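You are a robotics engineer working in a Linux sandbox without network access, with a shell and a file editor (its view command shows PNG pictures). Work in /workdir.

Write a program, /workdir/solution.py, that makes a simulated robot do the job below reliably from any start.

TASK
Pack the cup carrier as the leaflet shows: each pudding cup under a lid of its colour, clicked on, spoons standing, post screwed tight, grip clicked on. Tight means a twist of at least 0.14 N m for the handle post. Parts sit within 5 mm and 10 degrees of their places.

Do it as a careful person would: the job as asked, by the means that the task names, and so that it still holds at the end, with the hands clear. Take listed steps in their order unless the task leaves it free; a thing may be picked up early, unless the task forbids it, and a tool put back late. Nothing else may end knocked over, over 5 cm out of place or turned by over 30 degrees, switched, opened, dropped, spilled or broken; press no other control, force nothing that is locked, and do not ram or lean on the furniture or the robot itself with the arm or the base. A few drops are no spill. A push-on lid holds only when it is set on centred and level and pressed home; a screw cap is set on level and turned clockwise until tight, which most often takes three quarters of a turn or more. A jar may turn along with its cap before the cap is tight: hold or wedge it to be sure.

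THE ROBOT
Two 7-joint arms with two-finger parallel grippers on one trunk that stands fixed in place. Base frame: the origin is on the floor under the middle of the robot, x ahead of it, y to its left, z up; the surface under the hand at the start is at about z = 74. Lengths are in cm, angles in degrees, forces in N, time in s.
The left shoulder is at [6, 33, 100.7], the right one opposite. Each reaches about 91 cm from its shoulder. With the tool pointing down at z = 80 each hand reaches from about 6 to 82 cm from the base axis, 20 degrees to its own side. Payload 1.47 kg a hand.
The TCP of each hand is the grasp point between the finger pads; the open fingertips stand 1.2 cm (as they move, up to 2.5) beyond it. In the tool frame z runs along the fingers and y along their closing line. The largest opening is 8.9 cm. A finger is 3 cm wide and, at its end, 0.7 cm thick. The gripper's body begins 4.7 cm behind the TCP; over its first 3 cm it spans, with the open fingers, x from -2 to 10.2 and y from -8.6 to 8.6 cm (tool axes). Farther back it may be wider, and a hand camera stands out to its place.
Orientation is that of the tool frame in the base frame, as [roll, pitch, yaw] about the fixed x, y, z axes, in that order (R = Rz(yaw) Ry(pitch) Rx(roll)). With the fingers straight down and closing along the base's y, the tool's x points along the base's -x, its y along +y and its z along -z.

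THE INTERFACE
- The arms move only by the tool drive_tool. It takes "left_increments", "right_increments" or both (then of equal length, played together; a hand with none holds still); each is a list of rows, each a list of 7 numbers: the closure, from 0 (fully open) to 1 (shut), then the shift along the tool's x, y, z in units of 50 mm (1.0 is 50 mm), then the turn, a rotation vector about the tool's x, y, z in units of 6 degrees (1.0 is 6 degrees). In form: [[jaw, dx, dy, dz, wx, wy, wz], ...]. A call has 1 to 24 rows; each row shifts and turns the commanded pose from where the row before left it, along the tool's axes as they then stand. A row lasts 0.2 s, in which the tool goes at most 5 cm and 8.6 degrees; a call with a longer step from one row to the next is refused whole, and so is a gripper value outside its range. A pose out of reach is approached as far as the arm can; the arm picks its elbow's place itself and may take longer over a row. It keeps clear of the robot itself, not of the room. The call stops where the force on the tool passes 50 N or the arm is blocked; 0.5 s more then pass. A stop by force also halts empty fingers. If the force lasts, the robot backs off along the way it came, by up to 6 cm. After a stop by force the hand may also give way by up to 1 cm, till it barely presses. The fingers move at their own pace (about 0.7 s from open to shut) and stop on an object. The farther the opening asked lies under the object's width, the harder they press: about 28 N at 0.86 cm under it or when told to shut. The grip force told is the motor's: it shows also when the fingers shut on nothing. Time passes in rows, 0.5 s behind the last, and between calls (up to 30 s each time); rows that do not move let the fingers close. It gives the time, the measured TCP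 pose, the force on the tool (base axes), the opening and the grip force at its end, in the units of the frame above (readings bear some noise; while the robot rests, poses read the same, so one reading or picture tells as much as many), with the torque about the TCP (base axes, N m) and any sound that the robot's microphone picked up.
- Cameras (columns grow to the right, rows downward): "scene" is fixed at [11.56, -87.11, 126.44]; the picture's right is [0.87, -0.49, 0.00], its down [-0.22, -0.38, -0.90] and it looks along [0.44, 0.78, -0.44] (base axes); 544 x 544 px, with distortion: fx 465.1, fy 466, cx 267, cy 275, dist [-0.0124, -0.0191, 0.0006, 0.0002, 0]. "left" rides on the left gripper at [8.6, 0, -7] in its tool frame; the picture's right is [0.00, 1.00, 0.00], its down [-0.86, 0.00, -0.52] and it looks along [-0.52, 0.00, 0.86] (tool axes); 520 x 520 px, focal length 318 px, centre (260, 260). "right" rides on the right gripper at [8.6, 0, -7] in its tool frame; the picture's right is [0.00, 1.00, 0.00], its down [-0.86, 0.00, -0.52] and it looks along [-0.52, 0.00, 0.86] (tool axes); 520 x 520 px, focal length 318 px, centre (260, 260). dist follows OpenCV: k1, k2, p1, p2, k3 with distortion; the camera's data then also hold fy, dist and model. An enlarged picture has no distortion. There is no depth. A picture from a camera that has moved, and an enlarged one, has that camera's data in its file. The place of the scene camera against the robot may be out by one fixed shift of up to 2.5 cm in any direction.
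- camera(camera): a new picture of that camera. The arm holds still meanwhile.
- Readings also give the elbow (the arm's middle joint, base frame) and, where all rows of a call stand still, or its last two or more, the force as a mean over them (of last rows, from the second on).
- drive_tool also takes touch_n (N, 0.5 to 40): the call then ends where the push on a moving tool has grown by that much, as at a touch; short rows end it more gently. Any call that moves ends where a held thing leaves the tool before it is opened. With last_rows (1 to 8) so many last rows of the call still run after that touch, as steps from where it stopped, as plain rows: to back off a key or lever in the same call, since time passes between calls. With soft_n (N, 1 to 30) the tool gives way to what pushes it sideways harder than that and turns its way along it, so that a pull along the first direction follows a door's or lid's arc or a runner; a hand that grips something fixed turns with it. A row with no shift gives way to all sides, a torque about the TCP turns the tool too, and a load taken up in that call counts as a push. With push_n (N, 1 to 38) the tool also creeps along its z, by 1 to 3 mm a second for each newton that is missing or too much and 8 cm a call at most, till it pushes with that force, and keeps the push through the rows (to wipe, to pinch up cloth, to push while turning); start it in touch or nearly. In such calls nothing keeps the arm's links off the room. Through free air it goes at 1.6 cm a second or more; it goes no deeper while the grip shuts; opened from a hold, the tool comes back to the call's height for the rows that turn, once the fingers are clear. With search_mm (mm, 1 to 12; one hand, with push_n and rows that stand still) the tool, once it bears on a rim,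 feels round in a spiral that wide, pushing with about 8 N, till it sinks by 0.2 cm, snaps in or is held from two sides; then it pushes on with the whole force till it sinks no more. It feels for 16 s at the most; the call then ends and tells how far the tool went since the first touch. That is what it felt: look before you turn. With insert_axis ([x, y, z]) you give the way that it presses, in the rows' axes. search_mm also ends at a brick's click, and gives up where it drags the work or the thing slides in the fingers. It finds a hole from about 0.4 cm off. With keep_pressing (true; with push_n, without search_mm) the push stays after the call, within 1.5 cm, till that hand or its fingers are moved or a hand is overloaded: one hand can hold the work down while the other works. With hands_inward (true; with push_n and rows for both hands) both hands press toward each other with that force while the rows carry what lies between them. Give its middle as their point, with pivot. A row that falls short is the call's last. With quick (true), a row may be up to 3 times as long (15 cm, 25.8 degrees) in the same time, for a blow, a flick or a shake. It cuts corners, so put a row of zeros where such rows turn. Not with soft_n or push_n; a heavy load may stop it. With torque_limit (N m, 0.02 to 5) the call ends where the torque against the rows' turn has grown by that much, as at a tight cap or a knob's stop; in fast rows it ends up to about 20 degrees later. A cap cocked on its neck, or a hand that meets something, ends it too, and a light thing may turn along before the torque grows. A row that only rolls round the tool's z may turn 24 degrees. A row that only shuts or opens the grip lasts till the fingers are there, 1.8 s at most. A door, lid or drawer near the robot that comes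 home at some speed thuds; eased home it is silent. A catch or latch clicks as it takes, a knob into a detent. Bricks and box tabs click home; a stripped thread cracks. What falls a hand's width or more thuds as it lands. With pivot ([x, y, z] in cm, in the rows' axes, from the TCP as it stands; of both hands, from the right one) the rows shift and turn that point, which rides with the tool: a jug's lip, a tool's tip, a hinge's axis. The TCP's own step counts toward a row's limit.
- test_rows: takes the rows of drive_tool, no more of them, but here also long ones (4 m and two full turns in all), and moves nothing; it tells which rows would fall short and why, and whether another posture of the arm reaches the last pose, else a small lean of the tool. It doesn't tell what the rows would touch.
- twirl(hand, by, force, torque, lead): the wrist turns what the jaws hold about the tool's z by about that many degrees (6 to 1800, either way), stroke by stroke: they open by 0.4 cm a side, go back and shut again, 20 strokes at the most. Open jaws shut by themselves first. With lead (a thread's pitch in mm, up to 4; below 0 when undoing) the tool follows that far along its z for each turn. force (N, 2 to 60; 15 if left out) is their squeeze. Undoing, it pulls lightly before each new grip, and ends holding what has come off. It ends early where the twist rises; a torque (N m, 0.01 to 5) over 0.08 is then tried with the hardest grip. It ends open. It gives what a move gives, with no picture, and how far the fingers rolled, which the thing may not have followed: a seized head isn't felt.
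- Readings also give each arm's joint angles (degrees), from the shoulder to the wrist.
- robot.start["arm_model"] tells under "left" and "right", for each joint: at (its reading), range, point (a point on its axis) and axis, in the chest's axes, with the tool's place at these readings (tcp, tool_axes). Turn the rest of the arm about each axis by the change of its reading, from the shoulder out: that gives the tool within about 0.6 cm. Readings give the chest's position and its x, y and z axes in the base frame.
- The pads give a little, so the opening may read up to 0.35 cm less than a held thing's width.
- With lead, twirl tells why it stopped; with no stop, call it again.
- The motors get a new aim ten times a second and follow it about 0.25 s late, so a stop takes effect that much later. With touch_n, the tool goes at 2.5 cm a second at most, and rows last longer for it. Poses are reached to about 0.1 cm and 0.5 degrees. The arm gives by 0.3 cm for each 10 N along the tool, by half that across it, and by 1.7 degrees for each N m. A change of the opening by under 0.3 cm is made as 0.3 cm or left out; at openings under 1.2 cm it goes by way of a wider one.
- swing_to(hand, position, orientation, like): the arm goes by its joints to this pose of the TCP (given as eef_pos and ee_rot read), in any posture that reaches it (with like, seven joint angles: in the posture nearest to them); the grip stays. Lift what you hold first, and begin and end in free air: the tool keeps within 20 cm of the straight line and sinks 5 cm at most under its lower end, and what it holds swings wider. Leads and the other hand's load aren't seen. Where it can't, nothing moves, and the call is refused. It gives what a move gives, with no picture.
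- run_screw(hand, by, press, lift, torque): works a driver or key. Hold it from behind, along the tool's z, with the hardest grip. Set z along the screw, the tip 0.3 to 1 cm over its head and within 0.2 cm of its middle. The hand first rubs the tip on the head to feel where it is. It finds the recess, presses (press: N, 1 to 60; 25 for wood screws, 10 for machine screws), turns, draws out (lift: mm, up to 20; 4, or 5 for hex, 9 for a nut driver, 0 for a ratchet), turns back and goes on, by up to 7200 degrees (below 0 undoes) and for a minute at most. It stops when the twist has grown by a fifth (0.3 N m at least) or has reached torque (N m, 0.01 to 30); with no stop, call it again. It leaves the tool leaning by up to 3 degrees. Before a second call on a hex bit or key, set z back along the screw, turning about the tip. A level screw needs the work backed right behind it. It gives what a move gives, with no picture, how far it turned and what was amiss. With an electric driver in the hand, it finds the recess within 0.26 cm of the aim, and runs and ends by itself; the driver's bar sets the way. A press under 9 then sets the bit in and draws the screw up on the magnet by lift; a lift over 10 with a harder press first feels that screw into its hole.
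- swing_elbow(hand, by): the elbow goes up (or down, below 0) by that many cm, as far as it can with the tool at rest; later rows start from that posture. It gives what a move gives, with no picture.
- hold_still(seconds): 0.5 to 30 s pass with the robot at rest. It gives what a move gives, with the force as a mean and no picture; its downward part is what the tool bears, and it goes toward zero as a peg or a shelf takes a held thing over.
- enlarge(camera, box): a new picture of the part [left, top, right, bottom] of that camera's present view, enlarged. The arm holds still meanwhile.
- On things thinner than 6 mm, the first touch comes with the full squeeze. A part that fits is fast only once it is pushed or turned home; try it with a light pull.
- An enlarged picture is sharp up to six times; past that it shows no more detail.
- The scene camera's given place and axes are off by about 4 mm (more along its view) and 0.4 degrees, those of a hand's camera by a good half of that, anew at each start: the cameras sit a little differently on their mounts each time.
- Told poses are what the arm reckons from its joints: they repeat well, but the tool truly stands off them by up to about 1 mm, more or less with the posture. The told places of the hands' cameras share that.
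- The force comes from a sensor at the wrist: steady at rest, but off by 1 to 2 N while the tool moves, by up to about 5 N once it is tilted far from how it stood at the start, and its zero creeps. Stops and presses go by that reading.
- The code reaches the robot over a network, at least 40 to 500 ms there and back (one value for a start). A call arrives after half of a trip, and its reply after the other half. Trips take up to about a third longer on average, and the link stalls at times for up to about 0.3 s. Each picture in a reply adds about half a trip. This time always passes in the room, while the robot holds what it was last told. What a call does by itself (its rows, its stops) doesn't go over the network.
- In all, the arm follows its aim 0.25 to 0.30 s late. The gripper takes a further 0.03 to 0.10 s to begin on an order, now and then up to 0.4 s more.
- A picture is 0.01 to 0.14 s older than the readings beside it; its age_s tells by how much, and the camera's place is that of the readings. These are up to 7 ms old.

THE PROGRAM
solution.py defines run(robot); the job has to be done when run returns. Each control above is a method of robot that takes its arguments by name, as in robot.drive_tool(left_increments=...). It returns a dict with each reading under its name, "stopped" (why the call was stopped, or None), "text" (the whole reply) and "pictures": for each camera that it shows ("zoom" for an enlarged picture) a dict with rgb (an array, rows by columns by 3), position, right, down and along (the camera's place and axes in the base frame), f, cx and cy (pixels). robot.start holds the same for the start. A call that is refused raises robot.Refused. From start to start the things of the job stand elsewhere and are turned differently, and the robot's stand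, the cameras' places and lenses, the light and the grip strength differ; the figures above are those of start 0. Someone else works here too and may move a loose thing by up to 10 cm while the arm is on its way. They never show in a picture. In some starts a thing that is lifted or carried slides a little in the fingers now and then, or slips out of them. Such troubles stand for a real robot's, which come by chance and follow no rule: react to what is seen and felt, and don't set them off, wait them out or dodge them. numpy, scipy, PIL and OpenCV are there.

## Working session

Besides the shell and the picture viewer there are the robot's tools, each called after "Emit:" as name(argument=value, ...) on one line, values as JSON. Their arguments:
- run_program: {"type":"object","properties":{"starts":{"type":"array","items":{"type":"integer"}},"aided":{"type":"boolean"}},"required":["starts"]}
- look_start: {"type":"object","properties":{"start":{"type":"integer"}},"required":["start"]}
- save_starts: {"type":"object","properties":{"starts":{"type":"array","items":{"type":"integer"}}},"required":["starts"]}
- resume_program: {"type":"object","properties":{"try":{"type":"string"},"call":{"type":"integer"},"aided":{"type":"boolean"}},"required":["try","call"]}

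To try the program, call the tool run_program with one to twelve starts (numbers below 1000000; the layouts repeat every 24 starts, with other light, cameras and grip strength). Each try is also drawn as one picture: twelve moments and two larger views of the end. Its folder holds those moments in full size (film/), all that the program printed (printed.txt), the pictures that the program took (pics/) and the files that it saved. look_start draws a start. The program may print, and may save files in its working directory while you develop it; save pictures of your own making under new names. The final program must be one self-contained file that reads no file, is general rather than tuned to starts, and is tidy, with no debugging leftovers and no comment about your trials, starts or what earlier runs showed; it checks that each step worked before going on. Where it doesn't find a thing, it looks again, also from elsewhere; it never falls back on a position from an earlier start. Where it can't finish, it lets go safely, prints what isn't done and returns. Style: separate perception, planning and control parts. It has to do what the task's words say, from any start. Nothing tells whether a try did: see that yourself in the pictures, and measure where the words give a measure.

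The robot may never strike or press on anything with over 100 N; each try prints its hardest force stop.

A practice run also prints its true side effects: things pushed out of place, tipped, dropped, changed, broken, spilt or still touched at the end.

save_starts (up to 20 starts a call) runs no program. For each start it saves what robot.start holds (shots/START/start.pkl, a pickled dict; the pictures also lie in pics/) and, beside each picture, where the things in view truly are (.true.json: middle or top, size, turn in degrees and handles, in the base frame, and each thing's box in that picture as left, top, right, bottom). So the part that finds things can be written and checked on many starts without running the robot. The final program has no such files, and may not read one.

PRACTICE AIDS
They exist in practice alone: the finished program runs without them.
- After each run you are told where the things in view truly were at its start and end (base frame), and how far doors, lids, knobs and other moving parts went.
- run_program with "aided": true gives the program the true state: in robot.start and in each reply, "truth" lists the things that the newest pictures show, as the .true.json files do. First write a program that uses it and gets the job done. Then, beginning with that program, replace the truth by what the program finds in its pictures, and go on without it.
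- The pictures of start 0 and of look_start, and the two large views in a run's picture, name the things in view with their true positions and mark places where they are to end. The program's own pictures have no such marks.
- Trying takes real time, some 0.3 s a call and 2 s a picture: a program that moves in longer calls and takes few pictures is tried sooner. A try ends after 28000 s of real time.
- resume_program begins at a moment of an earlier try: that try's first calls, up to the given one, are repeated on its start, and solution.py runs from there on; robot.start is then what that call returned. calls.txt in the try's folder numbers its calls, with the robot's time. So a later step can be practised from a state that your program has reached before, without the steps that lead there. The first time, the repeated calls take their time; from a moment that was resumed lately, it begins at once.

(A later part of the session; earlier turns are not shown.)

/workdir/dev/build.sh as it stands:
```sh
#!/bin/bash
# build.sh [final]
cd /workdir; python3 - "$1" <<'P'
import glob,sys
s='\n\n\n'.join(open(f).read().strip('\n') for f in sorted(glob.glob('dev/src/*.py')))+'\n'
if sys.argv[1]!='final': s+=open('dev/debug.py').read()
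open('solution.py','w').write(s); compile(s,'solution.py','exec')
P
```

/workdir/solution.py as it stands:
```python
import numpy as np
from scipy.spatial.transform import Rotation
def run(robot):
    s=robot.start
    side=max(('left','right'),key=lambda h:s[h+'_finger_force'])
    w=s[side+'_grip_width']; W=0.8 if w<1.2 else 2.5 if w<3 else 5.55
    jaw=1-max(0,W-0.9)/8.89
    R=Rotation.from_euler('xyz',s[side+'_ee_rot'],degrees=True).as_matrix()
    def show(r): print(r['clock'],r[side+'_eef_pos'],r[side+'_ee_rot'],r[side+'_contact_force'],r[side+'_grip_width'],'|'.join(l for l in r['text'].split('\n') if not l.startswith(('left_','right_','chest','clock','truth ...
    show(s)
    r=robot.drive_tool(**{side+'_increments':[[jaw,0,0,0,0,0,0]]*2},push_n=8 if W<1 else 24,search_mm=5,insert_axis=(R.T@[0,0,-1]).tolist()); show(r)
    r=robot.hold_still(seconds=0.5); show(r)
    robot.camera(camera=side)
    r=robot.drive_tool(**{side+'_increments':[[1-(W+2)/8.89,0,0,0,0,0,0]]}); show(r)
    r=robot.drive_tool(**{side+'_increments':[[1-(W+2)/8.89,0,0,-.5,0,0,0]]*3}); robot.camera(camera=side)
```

```bash
cd /workdir/dev; cat src/80_task.py 2>/dev/null || cat src/80_task*
```

```text
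# ======================================================================================
# Control: the job
# ======================================================================================

TABLE_GUESS = 74.0
TIGHTENING_TORQUE = 0.2  # N m; the job asks for 0.14
MOST_TWIST = 40.0  # of an arm, before it is set right
MOST_TROUBLES = 10  # in a row, without a seat being filled
MOST_MOVES = 100


class GiveUp(Exception):
    """The job cannot be finished."""


class Packer:
    def __init__(self, robot):
        self.hands = [Hand(robot, "left"), Hand(robot, "right")]  # the one at work comes first
        self.left, self.right = self.hands
        self.scene = Scene(upright((60.0, -8.0, TABLE_GUESS + BOARD_THICKNESS)))
        self.shunned = []  # hands and tool poses that have failed

    # ---------------------------------------------------------------- moving about

    def route(self, hand, goal, opening):
        load = hand.load
        return plan_route(hand.arm, Obstacles(self.scene, load and load.part), hand.pose, hand.roll, goal,
                          load.grasp.width if load else opening, load)

    def untwist(self, hand):
        """Lifts a hand into free air and sets its arm right there."""
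        (x, y, z), side = hand.pose.p, hand.arm.sign
        height = self.scene.board_level + 22 + (hand.load.part.shape.height if hand.load else 0.0)
        goal = tool_pose((np.clip(x, 42, self.scene.board.p[0]), side * max(side * y, 10), max(z, height)),
                         heading_and_lean(hand.pose)[0])
        if hand.arm.strain(goal) > 0.4:
            goal = tool_pose(goal.p, hand.arm.azimuth(goal))
        legs = self.route(hand, hand.arm.pulled_in(goal), hand.asked_opening)
        if legs:
            with suppress(NoWay):
                hand.follow(legs, hand.asked_opening)
        if hand.pose.p[2] > height - 2 and hand.pose.p[0] < self.scene.board.p[0] + 4:
            hand.untwist()

    def travel(self, hand, goal, opening=None, then=()):
        """Takes a hand to a pose from which it can go on to some others, after the other hand has made way."""
        if hand is not self.hands[0]:
            self.park(self.hands[0])
            self.hands.reverse()
        opening = hand.asked_opening if hand.load or opening is None else opening
        twisted = hand.twist > MOST_TWIST and not hand.load and hand.pose.apart(goal)[0] > 9
        for untwist in (True,) if twisted else (False, True):
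            if untwist:
                self.untwist(hand)
            legs = self.route(hand, goal, opening)
            if legs and hand.can_follow(sum(legs, []) + list(then)):
                return hand.follow(legs, opening)
        self.shunned.append((hand, then[0] if then else goal))
        raise NoWay(f"there is no way there for the {hand.side} hand")

    def park(self, hand):
        self.travel(hand, tool_pose((38.0, 45.0 * hand.arm.sign, self.scene.table_level + 30), 0.0))

    def look_down(self, hand, spot):
        """A view straight down on a spot, from well above everything."""
        tool = hand.camera.aimed(flat(spot) + self.scene.board_level * Z, 0.0, -31.0, 42.0, -0.1)
        with suppress(NoWay):
            self.travel(hand, hand.arm.pulled_in(tool), MAX_OPENING)
        return hand.look()

    def look_at(self, point, sides, elevation, distance=20.0, hands=None):
        """A view of a point from about one of these sides."""
        directions = [toward(side) + math.tan(math.radians(elevation)) * Z for side in sides]
        for _ in range(3):
            found = plan_viewpoint(hands or self.hands, Obstacles(self.scene), point, directions, distance,
                                   self.shunned)
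            if found:
                with suppress(NoWay):
                    self.travel(*found, MAX_OPENING)
                    return found[0].look()
        return self.look_down(self.nearer_hand(point), point)

    def nearer_hand(self, point):
        return self.left if point[1] > 0 else self.right

    # ---------------------------------------------------------------- getting to know the table

    def search_carrier(self, hand, spots):
        for spot in spots:
            pose = find_carrier(self.scene, [self.look_down(hand, np.array(spot))])
            if pose:
                return pose
        raise GiveUp("the carrier is nowhere to be seen")

    def feel_carrier_height(self, hand):
        """Sets the height of carrier and board by touching the rim of a ring."""
        rim = self.scene.carrier((RINGS[4][0] - 2.5, 0.0, RING_TOP))
        tool = backed(tool_pose(rim, self.scene.carrier.yaw), fingertip(0.0))
        self.travel(hand, tool.moved(4 * Z), 0.0)
        touched = hand.feel_to(tool.moved(-1.6 * Z), 2.5, 0.25) > 0.15
        rise = hand.pose.p[2] - tool.p[2]
        hand.move_to(tool.moved(5 * Z))
        if touched:
            self.scene.carrier = self.scene.board = self.scene.carrier.moved(rise * Z)
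        return touched

    def overview(self, hand, rows=(3.0, -13.0), columns=(6.0, 22.0, 39.0)):
        """Views from above of this hand's side of the board."""
        spots = [self.scene.board((x, hand.arm.sign * y, 0.0))
                 for i, x in enumerate(rows) for y in columns[::-1 if i % 2 else 1]]
        return [self.look_down(hand, spot) for spot in spots if spot[1] * hand.arm.sign > -14]

    def get_bearings(self):
        """Finds the carrier, learns the cameras on it, and takes in the board, the leaflet and the parts."""
        scene = self.scene
        spots = [(x, y, 0.0) for x in (60, 48, 70) for y in (-8, -26, 10)]
        for first in range(3):
            scene.carrier = scene.board = self.search_carrier(self.right, spots[first:] + spots[:first])
            if self.feel_carrier_height(self.right):
                break
        else:
            raise GiveUp("the carrier could not be felt where it was seen")
        views, slanted = [], []
        for hand in (self.right, self.left):
            ahead = bearing(scene.carrier.p - hand.arm.shoulder)
            slanted += [self.look_at(scene.carrier.p, [ahead + twist], 62, 29, [hand]) for twist in (-115, 0, 115)]
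            views += self.overview(hand)
        for _ in range(2):
            scene.carrier = scene.board = calibrate(slanted + views, scene.carrier)
        find_board(scene, views)
        self.read_leaflet(views)
        self.survey(views)
        scene.rack = [upright(spoon.pose.p) for spoon in scene.loose(SPOONS) if spoon.standing]
        scene.holders = scene.rack + [upright(post.pose.p) for post in scene.loose(POSTS) if post.standing]

    def read_leaflet(self, views):
        scene = self.scene
        for y in (-15.0, 0.0, -28.0, 12.0):
            scene.leaflet = find_leaflet(scene, views)
            pattern = scene.leaflet and read_pattern(scene, views)
            if pattern and all(pattern.count(colour) == 2 for colour in FLAVOURS):
                scene.seats = seats_for(pattern)
                return
            views = views + [self.look_down(self.right, scene.board((8.0, y, 0.0)))]
        raise GiveUp("the leaflet could not be read")

    def views_of_carrier(self):
        middle = self.scene.carrier.p + 3 * Z
        ahead = bearing(middle - self.hands[0].arm.shoulder)
        return [self.look_at(middle, [ahead + twist], 68, 30) for twist in (-90, 90)]

    def close_views(self, point):
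        ahead = bearing(point - self.nearer_hand(point).arm.shoulder)
        return [self.look_at(point, [ahead + twist], 64) for twist in (-100, 100)]

    def survey(self, views=None):
        """Brings the scene up to date; takes closer looks at doubtful parts and wider ones for missing parts."""
        scene = self.scene
        if views is None:
            views = sum((self.overview(hand) for hand in list(self.hands)), [])
            self.locate_carrier(views)
        known = list(scene.parts)
        update_parts(scene, views)
        if not scene.is_complete():
            views += self.views_of_carrier()
            update_parts(scene, views)
        if not scene.is_complete():
            views += sum((self.overview(hand, (14.0, -20.0), (4.0, 30.0, 52.0)) for hand in list(self.hands)), [])
            update_parts(scene, views)
        for part in [part for part in scene.parts if part not in known and is_doubtful(scene, part)]:
            find_again(scene, part, self.close_views(part.middle) + views)
        for spot in [] if scene.is_complete() else sharp_spots(scene, views, 3):
            if not scene.is_complete():
                close = self.close_views(spot) + views
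                find_parts(scene, close, spot)
                add_colourless(scene, close, spot)

    def locate_carrier(self, views):
        """Brings the carrier's pose up to date; tells whether it was about where it had been."""
        scene, hand = self.scene, self.hands[0]
        pose = track_carrier(scene, views, hand.load and hand.load.part)
        if pose is None:
            spots = [scene.carrier.p + shift for shift in (0, -8 * X, 10 * Y, -10 * Y, 6 * X)]
            pose = self.search_carrier(hand, spots)
        moved = pose.apart(scene.carrier)[0] > 1.0
        scene.move_carrier(pose)
        return not moved

    def face_label(self, cup):
        """Looks at a standing cup from where an edge of its label seems to be, until one is seen squarely."""
        for sides in ((1, -1), (1, -1), (1,), (-1,)):
            if not cup.label_read:
                sides = [cup.pose.yaw + 180 + side * (LABEL_HALF_WIDTH - 10) for side in sides]
                view = self.look_at(cup.middle, sides, 42)
                if not track(self.scene, cup, [view]):
                    raise Trouble(f"the {cup} is not where it was")
                read_label(self.scene, cup, [view])
        cup.label_read = True

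    # ---------------------------------------------------------------- moving a part

    def pick(self, move):
        """Takes hold of a part and lifts it; tells whether it was where the move was planned for."""
        part, hand, grasp, _ = move
        planned, standoff, lift = part.pose, grasp.standoff(part.shape), (part.kind.entry + 1.5) * Z
        tool = planned @ grasp.hold
        self.travel(hand, backed(tool, standoff), grasp.opening, [tool, tool.moved(lift)])
        if not track(self.scene, part, [hand.look()]):
            self.scene.forget(part)
            raise Trouble(f"the {part} is not where it was")
        if np.greater(part.pose.apart(planned), (0.7, 8.0)).any():
            return False
        tool = part.pose @ grasp.hold
        hand.move_to(backed(tool, standoff - 0.6), 0.1)
        reached = hand.feel_to(tool, 4.0, 0.5) < 0.4
        if reached and hand.stopped:
            hand.drive([backed(hand.pose, 0.15)])
        if not (reached and hand.grip(grasp.width)):
            self.shunned.append((hand, tool))
            hand.set_opening(grasp.opening)
            hand.move_to(backed(tool, standoff))
            self.scene.forget(part)
            raise Trouble(f"the fingers did not get round the {part}")
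        self.scene.unseat(part)
        hand.load = Load(part, grasp.hold.inverse().moved(hand.pose.inverse()(tool.p) * (1, 0, 1)), grasp)
        hand.move_to(hand.pose.moved(lift), 0.5)
        return True

    def sight(self, hand, goal):
        """Sees the load and its seat in one picture; gives the pose for the part as it is now known."""
        scene, part = self.scene, hand.load.part
        for _ in range(3):
            pose = goal.pose if not goal.seat else self.goal_in_seat(goal)
            above = (pose @ hand.load.pose.inverse()).moved((goal.entry + 1.5) * Z)
            mark = pose(lathe((min(part.shape.radius, 2.6), goal.entry), (0.8, goal.entry), sides=12))
            self.travel(hand, plan_sighting(hand, Obstacles(scene, part), above, mark) or above)
            view = hand.look_at_load()
            held = locate_load(hand.load, view)
            if held is None:
                raise Trouble(f"the {part} has shifted in the fingers")
            hand.load = hand.load._replace(pose=held)
            view.hide(part.shape, hand.pose @ held)
            if not goal.seat:
                return pose
            if self.locate_carrier([view]):
                base = goal.seat.base and goal.seat.base.part
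                if base and not track(scene, base, [view], part):
                    raise Trouble(f"the {base} is not in its seat")
                return self.goal_in_seat(goal)
        raise Trouble("the carrier does not stay in its place")

    def goal_in_seat(self, goal):
        seat = self.scene.seat_pose(goal.seat)
        yaw = min(goal.seat.kind.turns, key=lambda yaw: abs(wrap(seat.yaw + yaw - goal.pose.yaw)))
        return seat @ upright((0, 0, 0), yaw)

    def lower(self, hand, goal):
        """Brings the load to its goal, lowers it until it bears and presses it on; tells whether it clicked."""
        part, hover = hand.load.part, (goal.entry + 1.5) * Z
        for attempt, nudge in enumerate((0.0 * X, 0.0 * X, 0.2 * X, -0.2 * X, 0.2 * Y, -0.2 * Y)):
            tool = (self.sight(hand, goal) @ hand.load.pose.inverse()).moved(nudge)
            self.travel(hand, tool.moved(hover), then=[tool])
            hand.move_to(tool.moved((goal.entry + 0.5) * Z), 0.05)
            hand.feel_to(tool.moved(-(1.6 if goal.entry else 0.7) * Z))
            clicked = bool(goal.seat) and part.kind is GRIPS and hand.work_in(24.0)
            height = hand.pose.p[2] - tool.p[2]
            leeway = {"post": 0.9, "lid": 0.8 if attempt else 0.45}.get(part.kind.name, 0.45) if goal.entry else 1.2
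            if clicked or height < leeway:
                return clicked or bool(goal.seat) and part.kind is LIDS and hand.push_down(22.0)
            slid = height - (goal.entry - 0.3)
            if part.kind is SPOONS and 0.2 < abs(slid) < 1.5:
                hand.load = hand.load._replace(pose=hand.load.pose @ upright(-slid * Z))
            hand.move_to(tool.moved(hover))
        self.shunned.append((hand, tool))
        raise Trouble(f"the {part} does not go down into its place")

    def let_go(self, hand, goal):
        """Opens the fingers; gives a pose in which they are clear of the part."""
        part, _, grasp = hand.load
        hand.release()
        if goal.pose.tilt < 1:
            foot = goal.pose.p if part.kind is SPOONS else flat(part.pose.p) + goal.pose.p[2] * Z
            part.pose = upright(foot, part.pose.yaw)
        part.pose = comes_to_rest(self.scene, part.kind, part.pose)
        part.standing = part.pose.tilt < 1
        part.stops, part.is_hemmed_in = part.stops + (not goal.seat), False
        return backed(hand.pose, grasp.standoff(part.shape))

    def put_aside(self, hand):
        """Sets the load down wherever there is room, by touch alone."""
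        part, held, _ = hand.load
        goal = plan_put_down(self.scene, hand, self.shunned)
        if goal is None:
            raise GiveUp(f"there is no room to put the {part} down")
        tool = goal.pose @ held.inverse()
        self.travel(hand, tool.moved(6 * Z), then=[tool])
        hand.feel_to(tool.moved(-0.7 * Z))
        hand.move_to(self.let_go(hand, goal))
        self.scene.forget(part)

    def slide(self, part, hand, tool, shift):
        """Slides a part along under the shut fingers, and finds it anew."""
        self.travel(hand, tool.moved(3 * Z), 0.0, [tool, tool.moved(shift)])
        self.shunned.append((hand, tool))
        self.scene.forget(part)
        hand.move_to(tool.moved(Z), 0.1)
        if hand.feel_to(tool.moved(-0.7 * Z)) < 1.3:
            start = hand.pose.moved(-0.15 * Z)
            hand.drive([start.moved(t * shift) for t in np.linspace(0, 1, 15)], touch_n=15.0)
        hand.move_to(hand.pose.moved(3 * Z))
        self.survey()

    def carry_out(self, move):
        part, hand, grasp, goal = move
        if not self.pick(move):
            return
        seat, clicked = goal.seat, self.lower(hand, goal)
        clear = self.let_go(hand, goal)
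        fast = True
        if part.kind is SPOONS and part.standing:
            fast = self.square_up(hand, part, grasp)
        if part.kind is POSTS and seat:
            fast = self.tighten(hand, part, grasp)
        hand.move_to(backed(hand.pose, grasp.standoff(part.shape)) if part.kind is POSTS else clear)
        view = hand.look()
        if seat:
            self.scene.fill(seat, part)
            seat.tries += 1
        if not (clicked or track(self.scene, part, [view])):
            self.scene.forget(part)
            raise Trouble(f"the {part} did not stay where it was put")
        if part.kind is CUPS and part.standing:
            part.label_votes, part.label_read = 0.1 * part.label_votes, False
            read_label(self.scene, part, [view])
        if seat:
            try:
                fast = fast and self.finish(part, clicked)
            except Trouble:
                self.scene.unseat(part)
                raise
            if not fast:
                self.scene.unseat(part)
            elif part.kind is LIDS:
                self.scene.join(part)

    # ---------------------------------------------------------------- making a part fast

    def square_up(self, hand, spoon, grasp):
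        """Turns a spoon's bowl square by pinching it flat; tells whether it is known to be square."""
        if grasp.height != SPOON_NECK:
            return grasp.height == SPOON_BOWL
        hand.move_to(hand.pose.moved(2 * Z))
        hand.set_opening(0.0)
        hand.set_opening(grasp.opening)
        spoon.pose = upright(spoon.pose.p, (hand.pose @ grasp.hold.inverse()).yaw)
        return True

    def tighten(self, hand, post, grasp):
        """Screws the post in until a second turn, too, meets the torque."""
        tool = (post.pose @ grasp.hold).moved(0.5 * Z)
        if np.greater(hand.pose.apart(tool), (0.5, 2.0)).any():
            hand.move_to(tool, 0.1)
        tight = any(hand.twirl(720, TIGHTENING_TORQUE) for _ in range(4)) and hand.twirl(60, TIGHTENING_TORQUE)
        hand.set_opening(grasp.opening)
        return tight

    def press_home(self, part):
        """Presses on a lid or the grip with shut fingers, unless it sits cocked; tells whether it is home."""
        found = plan_press(self.hands, Obstacles(self.scene, part), part.pose(part.shape.height * Z))
        if not found:
            return False
        hand, tool = found
        self.travel(hand, tool.moved(2.5 * Z), 0.0, [tool])
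        hand.feel_to(tool.moved(-0.8 * Z))
        height = hand.pose.p[2] - tool.p[2]
        home = -0.5 < height < 0.6 and (hand.push_down(37.0) or height < 0.05)
        hand.move_to(tool.moved(3 * Z))
        return home

    def finish(self, part, clicked):
        """Does and checks what a part needs once it is in its seat; tells whether it sits as it should."""
        seat = part.seat
        if seat.base and not clicked and not self.press_home(part):
            return False
        if part.kind is CUPS:
            self.face_label(part)
        wanted = self.scene.seat_pose(seat)
        turned = min(abs(wrap(part.pose.yaw - wanted.yaw - yaw)) for yaw in part.kind.turns)
        if part.kind.turns is not ANY_TURN and turned > 4 + 1.5 * seat.tries and seat.tries < 4:
            return False
        return clicked or np.linalg.norm(flat(part.pose.p - wanted.p)) < 0.5

    # ---------------------------------------------------------------- the whole

    def next_move(self):
        for cup in self.scene.loose(CUPS):
            if cup.standing:
                self.face_label(cup)
        move = plan_move(self.scene, self.hands, self.shunned)
        if move is None:
            raise Trouble(f"no way is seen to bring the next {self.scene.undone()[0].kind.name} to its seat")
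        return move

    def recover(self):
        hand = self.hands[0]
        if hand.load:
            self.put_aside(hand)
        self.survey()

    def pack(self):
        self.get_bearings()
        scene = self.scene
        troubles, upset, fewest = 0, False, len(scene.undone())
        for _ in range(MOST_MOVES):
            try:
                if upset:
                    self.recover()
                upset = False
                if not scene.undone():
                    self.check_carrier()
                    return
                move = self.next_move()
                if isinstance(move, Slide):
                    self.slide(*move)
                else:
                    self.carry_out(move)
                if len(scene.undone()) < fewest:
                    troubles, fewest = 0, len(scene.undone())
            except Trouble as trouble:
                print(f"Looking again: {trouble}.")
                troubles, upset = troubles + 1, True
                if troubles > MOST_TROUBLES:
                    break
        raise GiveUp("too much went wrong")

    def check_carrier(self):
        """A last look at the packed carrier from two sides."""
        views = self.views_of_carrier()
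        self.locate_carrier(views)
        drop_missing(self.scene, views)
        if self.scene.undone():
            raise Trouble("a part has left its seat")

    def withdraw(self):
        """Lets go of any load where it is safe and takes the hand away from the work."""
        hand = self.hands[0]
        for step in (self.put_aside, self.put_aside, self.park):
            try:
                if hand.load or step == self.park:
                    step(hand)
            except (Trouble, GiveUp) as trouble:
                print(f"While withdrawing: {trouble}.")


def run(robot):
    packer = Packer(robot)
    try:
        packer.pack()
    except (GiveUp, Trouble, robot.Refused) as reason:
        left = "; ".join(map(str, packer.scene.undone())) if packer.scene.seats else "all of it"
        print(f"Stopped: {reason}. Not done: {left}.")
    else:
        print("The carrier is packed.")
    packer.withdraw()
```

```bash
cd /workdir; dev/build.sh; cat dev/debug.py; cd dev; (time timeout 550 python3 tp.py 3 8 10) 2>&1 | tail -20 | cut -c1-250
```

```text
# ---- development harness (not part of the final file)
import pickle as _pk, sys as _sys, time as _time, traceback as _tb, re as _re
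STEPS=(CUPS,LIDS,SPOONS,POSTS,GRIPS)
np.set_printoptions(suppress=True,precision=2,linewidth=200)
class _Rec:
    def __init__(s,robot):
        s._r=robot; s.start=robot.start; s.Refused=robot.Refused; s.n=0; s.truth=None; s.clock=0
        s._f=None if ('replay' in _G) else open('calls.pkl','wb')
        if s._f: _pk.dump({**robot.start,'pictures':{c:{a:b for a,b in p.items() if a!='rgb'} for c,p in robot.start['pictures'].items()}},s._f)
    def __getattr__(s,name):
        def call(**k):
            r=getattr(s._r,name)(**k); s.n+=1
            if r.get('truth') and 'pictures' in r and r['pictures']: s.truth=r['truth']
            s.clock=r.get('clock',s.clock)
            if s._f:
                q={a:b for a,b in r.items() if a in('pictures','stopped','clock') or a.startswith(('left_','right_')) or a=='truth' and name=='camera'}; q['text']='\n'.join(l for l in r['text'].split('\n') if not l.startswith(('left_','right_','chest','clock','truth','  ','{','[')))[:600]
                if q.get('pictures'): q['pictures']={c:{a:b for a,b in p.items() if a!='rgb'} for c,p in q['pictures'].items()}
                _pk.dump((name,{a:(np.float16(b) if 'incr' in a else b) for a,b in k.items()},q),s._f); s._f.flush()
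            if name not in('camera','test_rows'):
                t=[l for l in r['text'].split('\n') if l.startswith(('heard','stopped','fingers','row')) or 'reach' in l or 'short' in l]
                t=[l for l in t if 'as much as was asked' not in l]
                if t: _log('    !',' | '.join(t)[:230])
            return r
        return call
_G={}
def _log(*a):
    if 'f' in _G: print('%4d'%_G['r'].n,*a,file=_G['f'],flush=True)
def _true(part,pose):
    T=_G['r'].truth
    if not T: return ''
    m=pose(part.shape.middle); c=[t for t in T if t['name'].split()[-1]==part.kind.name]
    if not c: return ''
    t=min(c,key=lambda t:np.linalg.norm(m-t['centre']))
    if np.linalg.norm(m-t['centre'])>4: return ' [no truth]'
    return ' [err %s tilt %d yawerr %d]'%((m-t['centre']).round(2),t['tilt'],wrap(pose.yaw-t['yaw']-90))
def _P(part): return '%s%s t%.0f y%.0f s%.2f%s'%(part,part.middle.round(1),part.pose.tilt,part.pose.yaw,part.score,'' if part.standing else ' LYING')
def _wrap(owner,name,after):
    f=owner[name] if isinstance(owner,dict) else getattr(owner,name)
    def g(*a,**k):
        t=_time.process_time(); pre=[getattr(x,'pose',None) for x in a]; r=f(*a,**k); after(r,_time.process_time()-t,pre,*a,**k); return r
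    owner.__setitem__(name,g) if isinstance(owner,dict) else setattr(owner,name,g)
def _mv(m,t,pre,*a):
    if not m: return _log('PLAN none %.0fs'%t)
    if isinstance(m,Slide): return _log('PLAN slide',_P(m.part),m.hand.side,m.shift.round(1),'%.0fs'%t)
    a,b=m.part.pose@m.grasp.hold,m.goal.pose@m.grasp.hold; h=lambda T:'h%.0f l%.0f'%(heading_and_lean(T)[0],heading_and_lean(T)[1][1])
    _log('PLAN',_P(m.part),m.hand.side,'w%.1f/%.1f c%.1f'%m.grasp[1:4],h(a),'->',m.goal.seat or 'stop %s t%.0f'%(m.goal.pose.p.round(0),m.goal.pose.tilt),h(b),'%.0fs clock %d'%(t,_G['r'].clock))
_g=globals()
_wrap(_g,'plan_move',_mv)
_wrap(_g,'track',lambda r,t,pre,sc,p,*a:_log('  track',_P(p),'moved',(p.pose.p-pre[1].p).round(2),'' if r else 'FAILED',_true(p,p.pose)))
def _ll(r,t,pre,load,view):
    e=Evidence(Model(load.part.shape,load.part.colour),[view]); c=load.part.shape.middle
    if r is None: return _log('  load NOT SEEN')
    _log('  load shift',(r(c)-load.pose(c)).round(2),'rot',turn_of(r.R@load.pose.R.T).round(1),'s%.2f n%d'%e.match(view.tool@r,1.5),_true(load.part,view.tool@r))
_wrap(_g,'locate_load',_ll)
_wrap(_g,'track_carrier',lambda r,t,pre,sc,v,h=None:_log('  carrier',*((r.p.round(2),'y%.1f'%r.yaw,'s%.2f n%d'%Evidence(CARRIER_MODEL,v,sc.things(h)[1:]).match(r,1.5)) if r else ('LOST',))))
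_wrap(_g,'calibrate',lambda r,t,pre,v,c:_log('calibrated',r.p,'y%.1f'%r.yaw,*[(c.correction.p.round(2),turn_of(c.correction.R).round(2)) for c in dict.fromkeys(x.camera for x in v)]))
_wrap(_g,'read_label',lambda r,t,pre,sc,c,v:len(v)==1 and _log('  label y%.0f'%c.pose.yaw,_true(c,c.pose)))
_wrap(Hand,'feel_to',lambda r,t,pre,h,g,*a:_log('  feel short %.2f lateral'%r,(h.pose.p-g.p)[:2].round(2),'F',h.force))
def _sv(r,t,pre,s,*a):
    sc=s.scene; _log('SURVEY',[sum(p.kind is K for p in sc.parts) for K in STEPS],'seated',sum(bool(p.seat) for p in sc.parts),'%.0fs'%t,'; '.join(_P(p) for p in sc.parts if not p.seat and (not p.standing or p.kind is GRIPS)))
_wrap(Packer,'survey',_sv)
_wrap(Hand,'untwist',lambda r,t,pre,h:_log('  untwist',h.side,'-> %.0f'%h.twist))
_wrap(Hand,'can_follow',lambda r,t,pre,h,p:r or _log('  cannot follow',h.side,'twist %.0f'%h.twist))
_wrap(Packer,'press_home',lambda r,t,pre,s,p:_log('  press_home',r))
_wrap(Packer,'finish',lambda r,t,pre,s,p,c:_log('  finish',r,'off',(p.pose.p-s.scene.seat_pose(p.seat).p).round(2)))
_wrap(Scene,'forget',lambda r,t,pre,s,p:_sys._getframe(2).f_code.co_name!='join' and _log('  forget',_P(p)))
def _pp(p): return None if p is None else tuple(p.p.tolist()+turn_of(p.R).tolist())
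def _state():
    P=_G['packer']; sc=P.scene
    return dict(carrier=_pp(sc.carrier),board=_pp(sc.board),low=sc.board_low.copy(),high=sc.board_high.copy(),leaflet=_pp(sc.leaflet),holders=[_pp(h) for h in sc.holders],rack=len(sc.rack),
        pattern=[s.colour for s in sc.seats[:6]],cams={h.side:_pp(h.camera.correction) for h in P.hands},first=P.hands[0].side,
        parts=[('lidded' if p.kind is LIDDED_CUPS else p.kind.name,p.colour,_pp(p.pose),p.standing,sc.seats.index(p.seat) if p.seat else None,p.label_read) for p in sc.parts])
def _enc(x):
    if isinstance(x,View): return ('view',x.n)
    if isinstance(x,Load): return ('load',_enc(x.part),_pp(x.pose),(_pp(x.grasp.hold),)+tuple(x.grasp[1:]))
    if isinstance(x,Part): return ('part',_G['packer'].scene.parts.index(x))
    if isinstance(x,Scene): return ('scene',)
    if isinstance(x,Hand): return ('hand',x.side)
    if isinstance(x,Pose): return ('pose',_pp(x))
    if isinstance(x,(list,tuple)): return ('list',[_enc(y) for y in x])
    return ('raw',x)
def _snap(name):
    f=_g[name]
    def g(*a,**k):
        if _G['r']._f:
            try:
                with open('snaps.pkl','ab') as o: _pk.dump((name,_G['r'].n,_state(),[_enc(x) for x in a]),o)
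            except Exception as e: _log('snap failed',name,repr(e))
        return f(*a,**k)
    _g[name]=g
for _n in ('track','locate_load','track_carrier','read_label','update_parts','plan_move','calibrate','find_parts','drop_missing','find_board','plan_put_down','find_again'): _snap(_n)
_look=Hand.look_at_load
def _l(s): v=_look(s); v.n=_G['r'].n; return v
Hand.look_at_load=_l
_init=Packer.__init__
def _i(s,robot): _G['packer']=s; _init(s,robot)
Packer.__init__=_i
_run=run
def run(robot,log='log.txt'):
    _G['r']=_Rec(robot); _G['f']=open(log,'w'); out=_sys.stdout; t=_time.time()
    class Tee:
        def write(s,x):
            if x.strip(): _log('PRINT',x.strip())
            if x.startswith(('Stopped','The carrier','While')): out.write(x[:200]+'\n')
        def flush(s): pass
    _sys.stdout=Tee()
    try: _run(_G['r'])
    except Exception:
        _log('CRASH',_tb.format_exc()); out.write('crash '+_tb.format_exc()[-200:])
        if ('replay' in _G): raise
    finally:
        _sys.stdout=out; _G['r']._f and _G['r']._f.close(); _log('END clock',_G['r'].clock,'real %.0f cpu %.0f'%(_time.time()-t,_time.process_time()))
3 23 moves 24s Lcup>stop0 11/-72, Lcup>stop84 -29/-29, Lcup>stop0 5/-77, Rlid>stop29 -18/-18, Lspoon>stop0 -11/-11, Lspoon -36/-36
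8 20 moves 22s Lcup>stop0 -5/-5, Rlid 0/29, Lspoon>stop0 -11/-11, Lspoon -36/-36
10 21 moves 17s Lcup>stop84 -29/-30, Lcup>stop0 11/-72, Rgrip>stop90 -24/-24, Lgrip 30/-59

real	1m3.468s
user	1m3.561s
sys	0m0.088s
```

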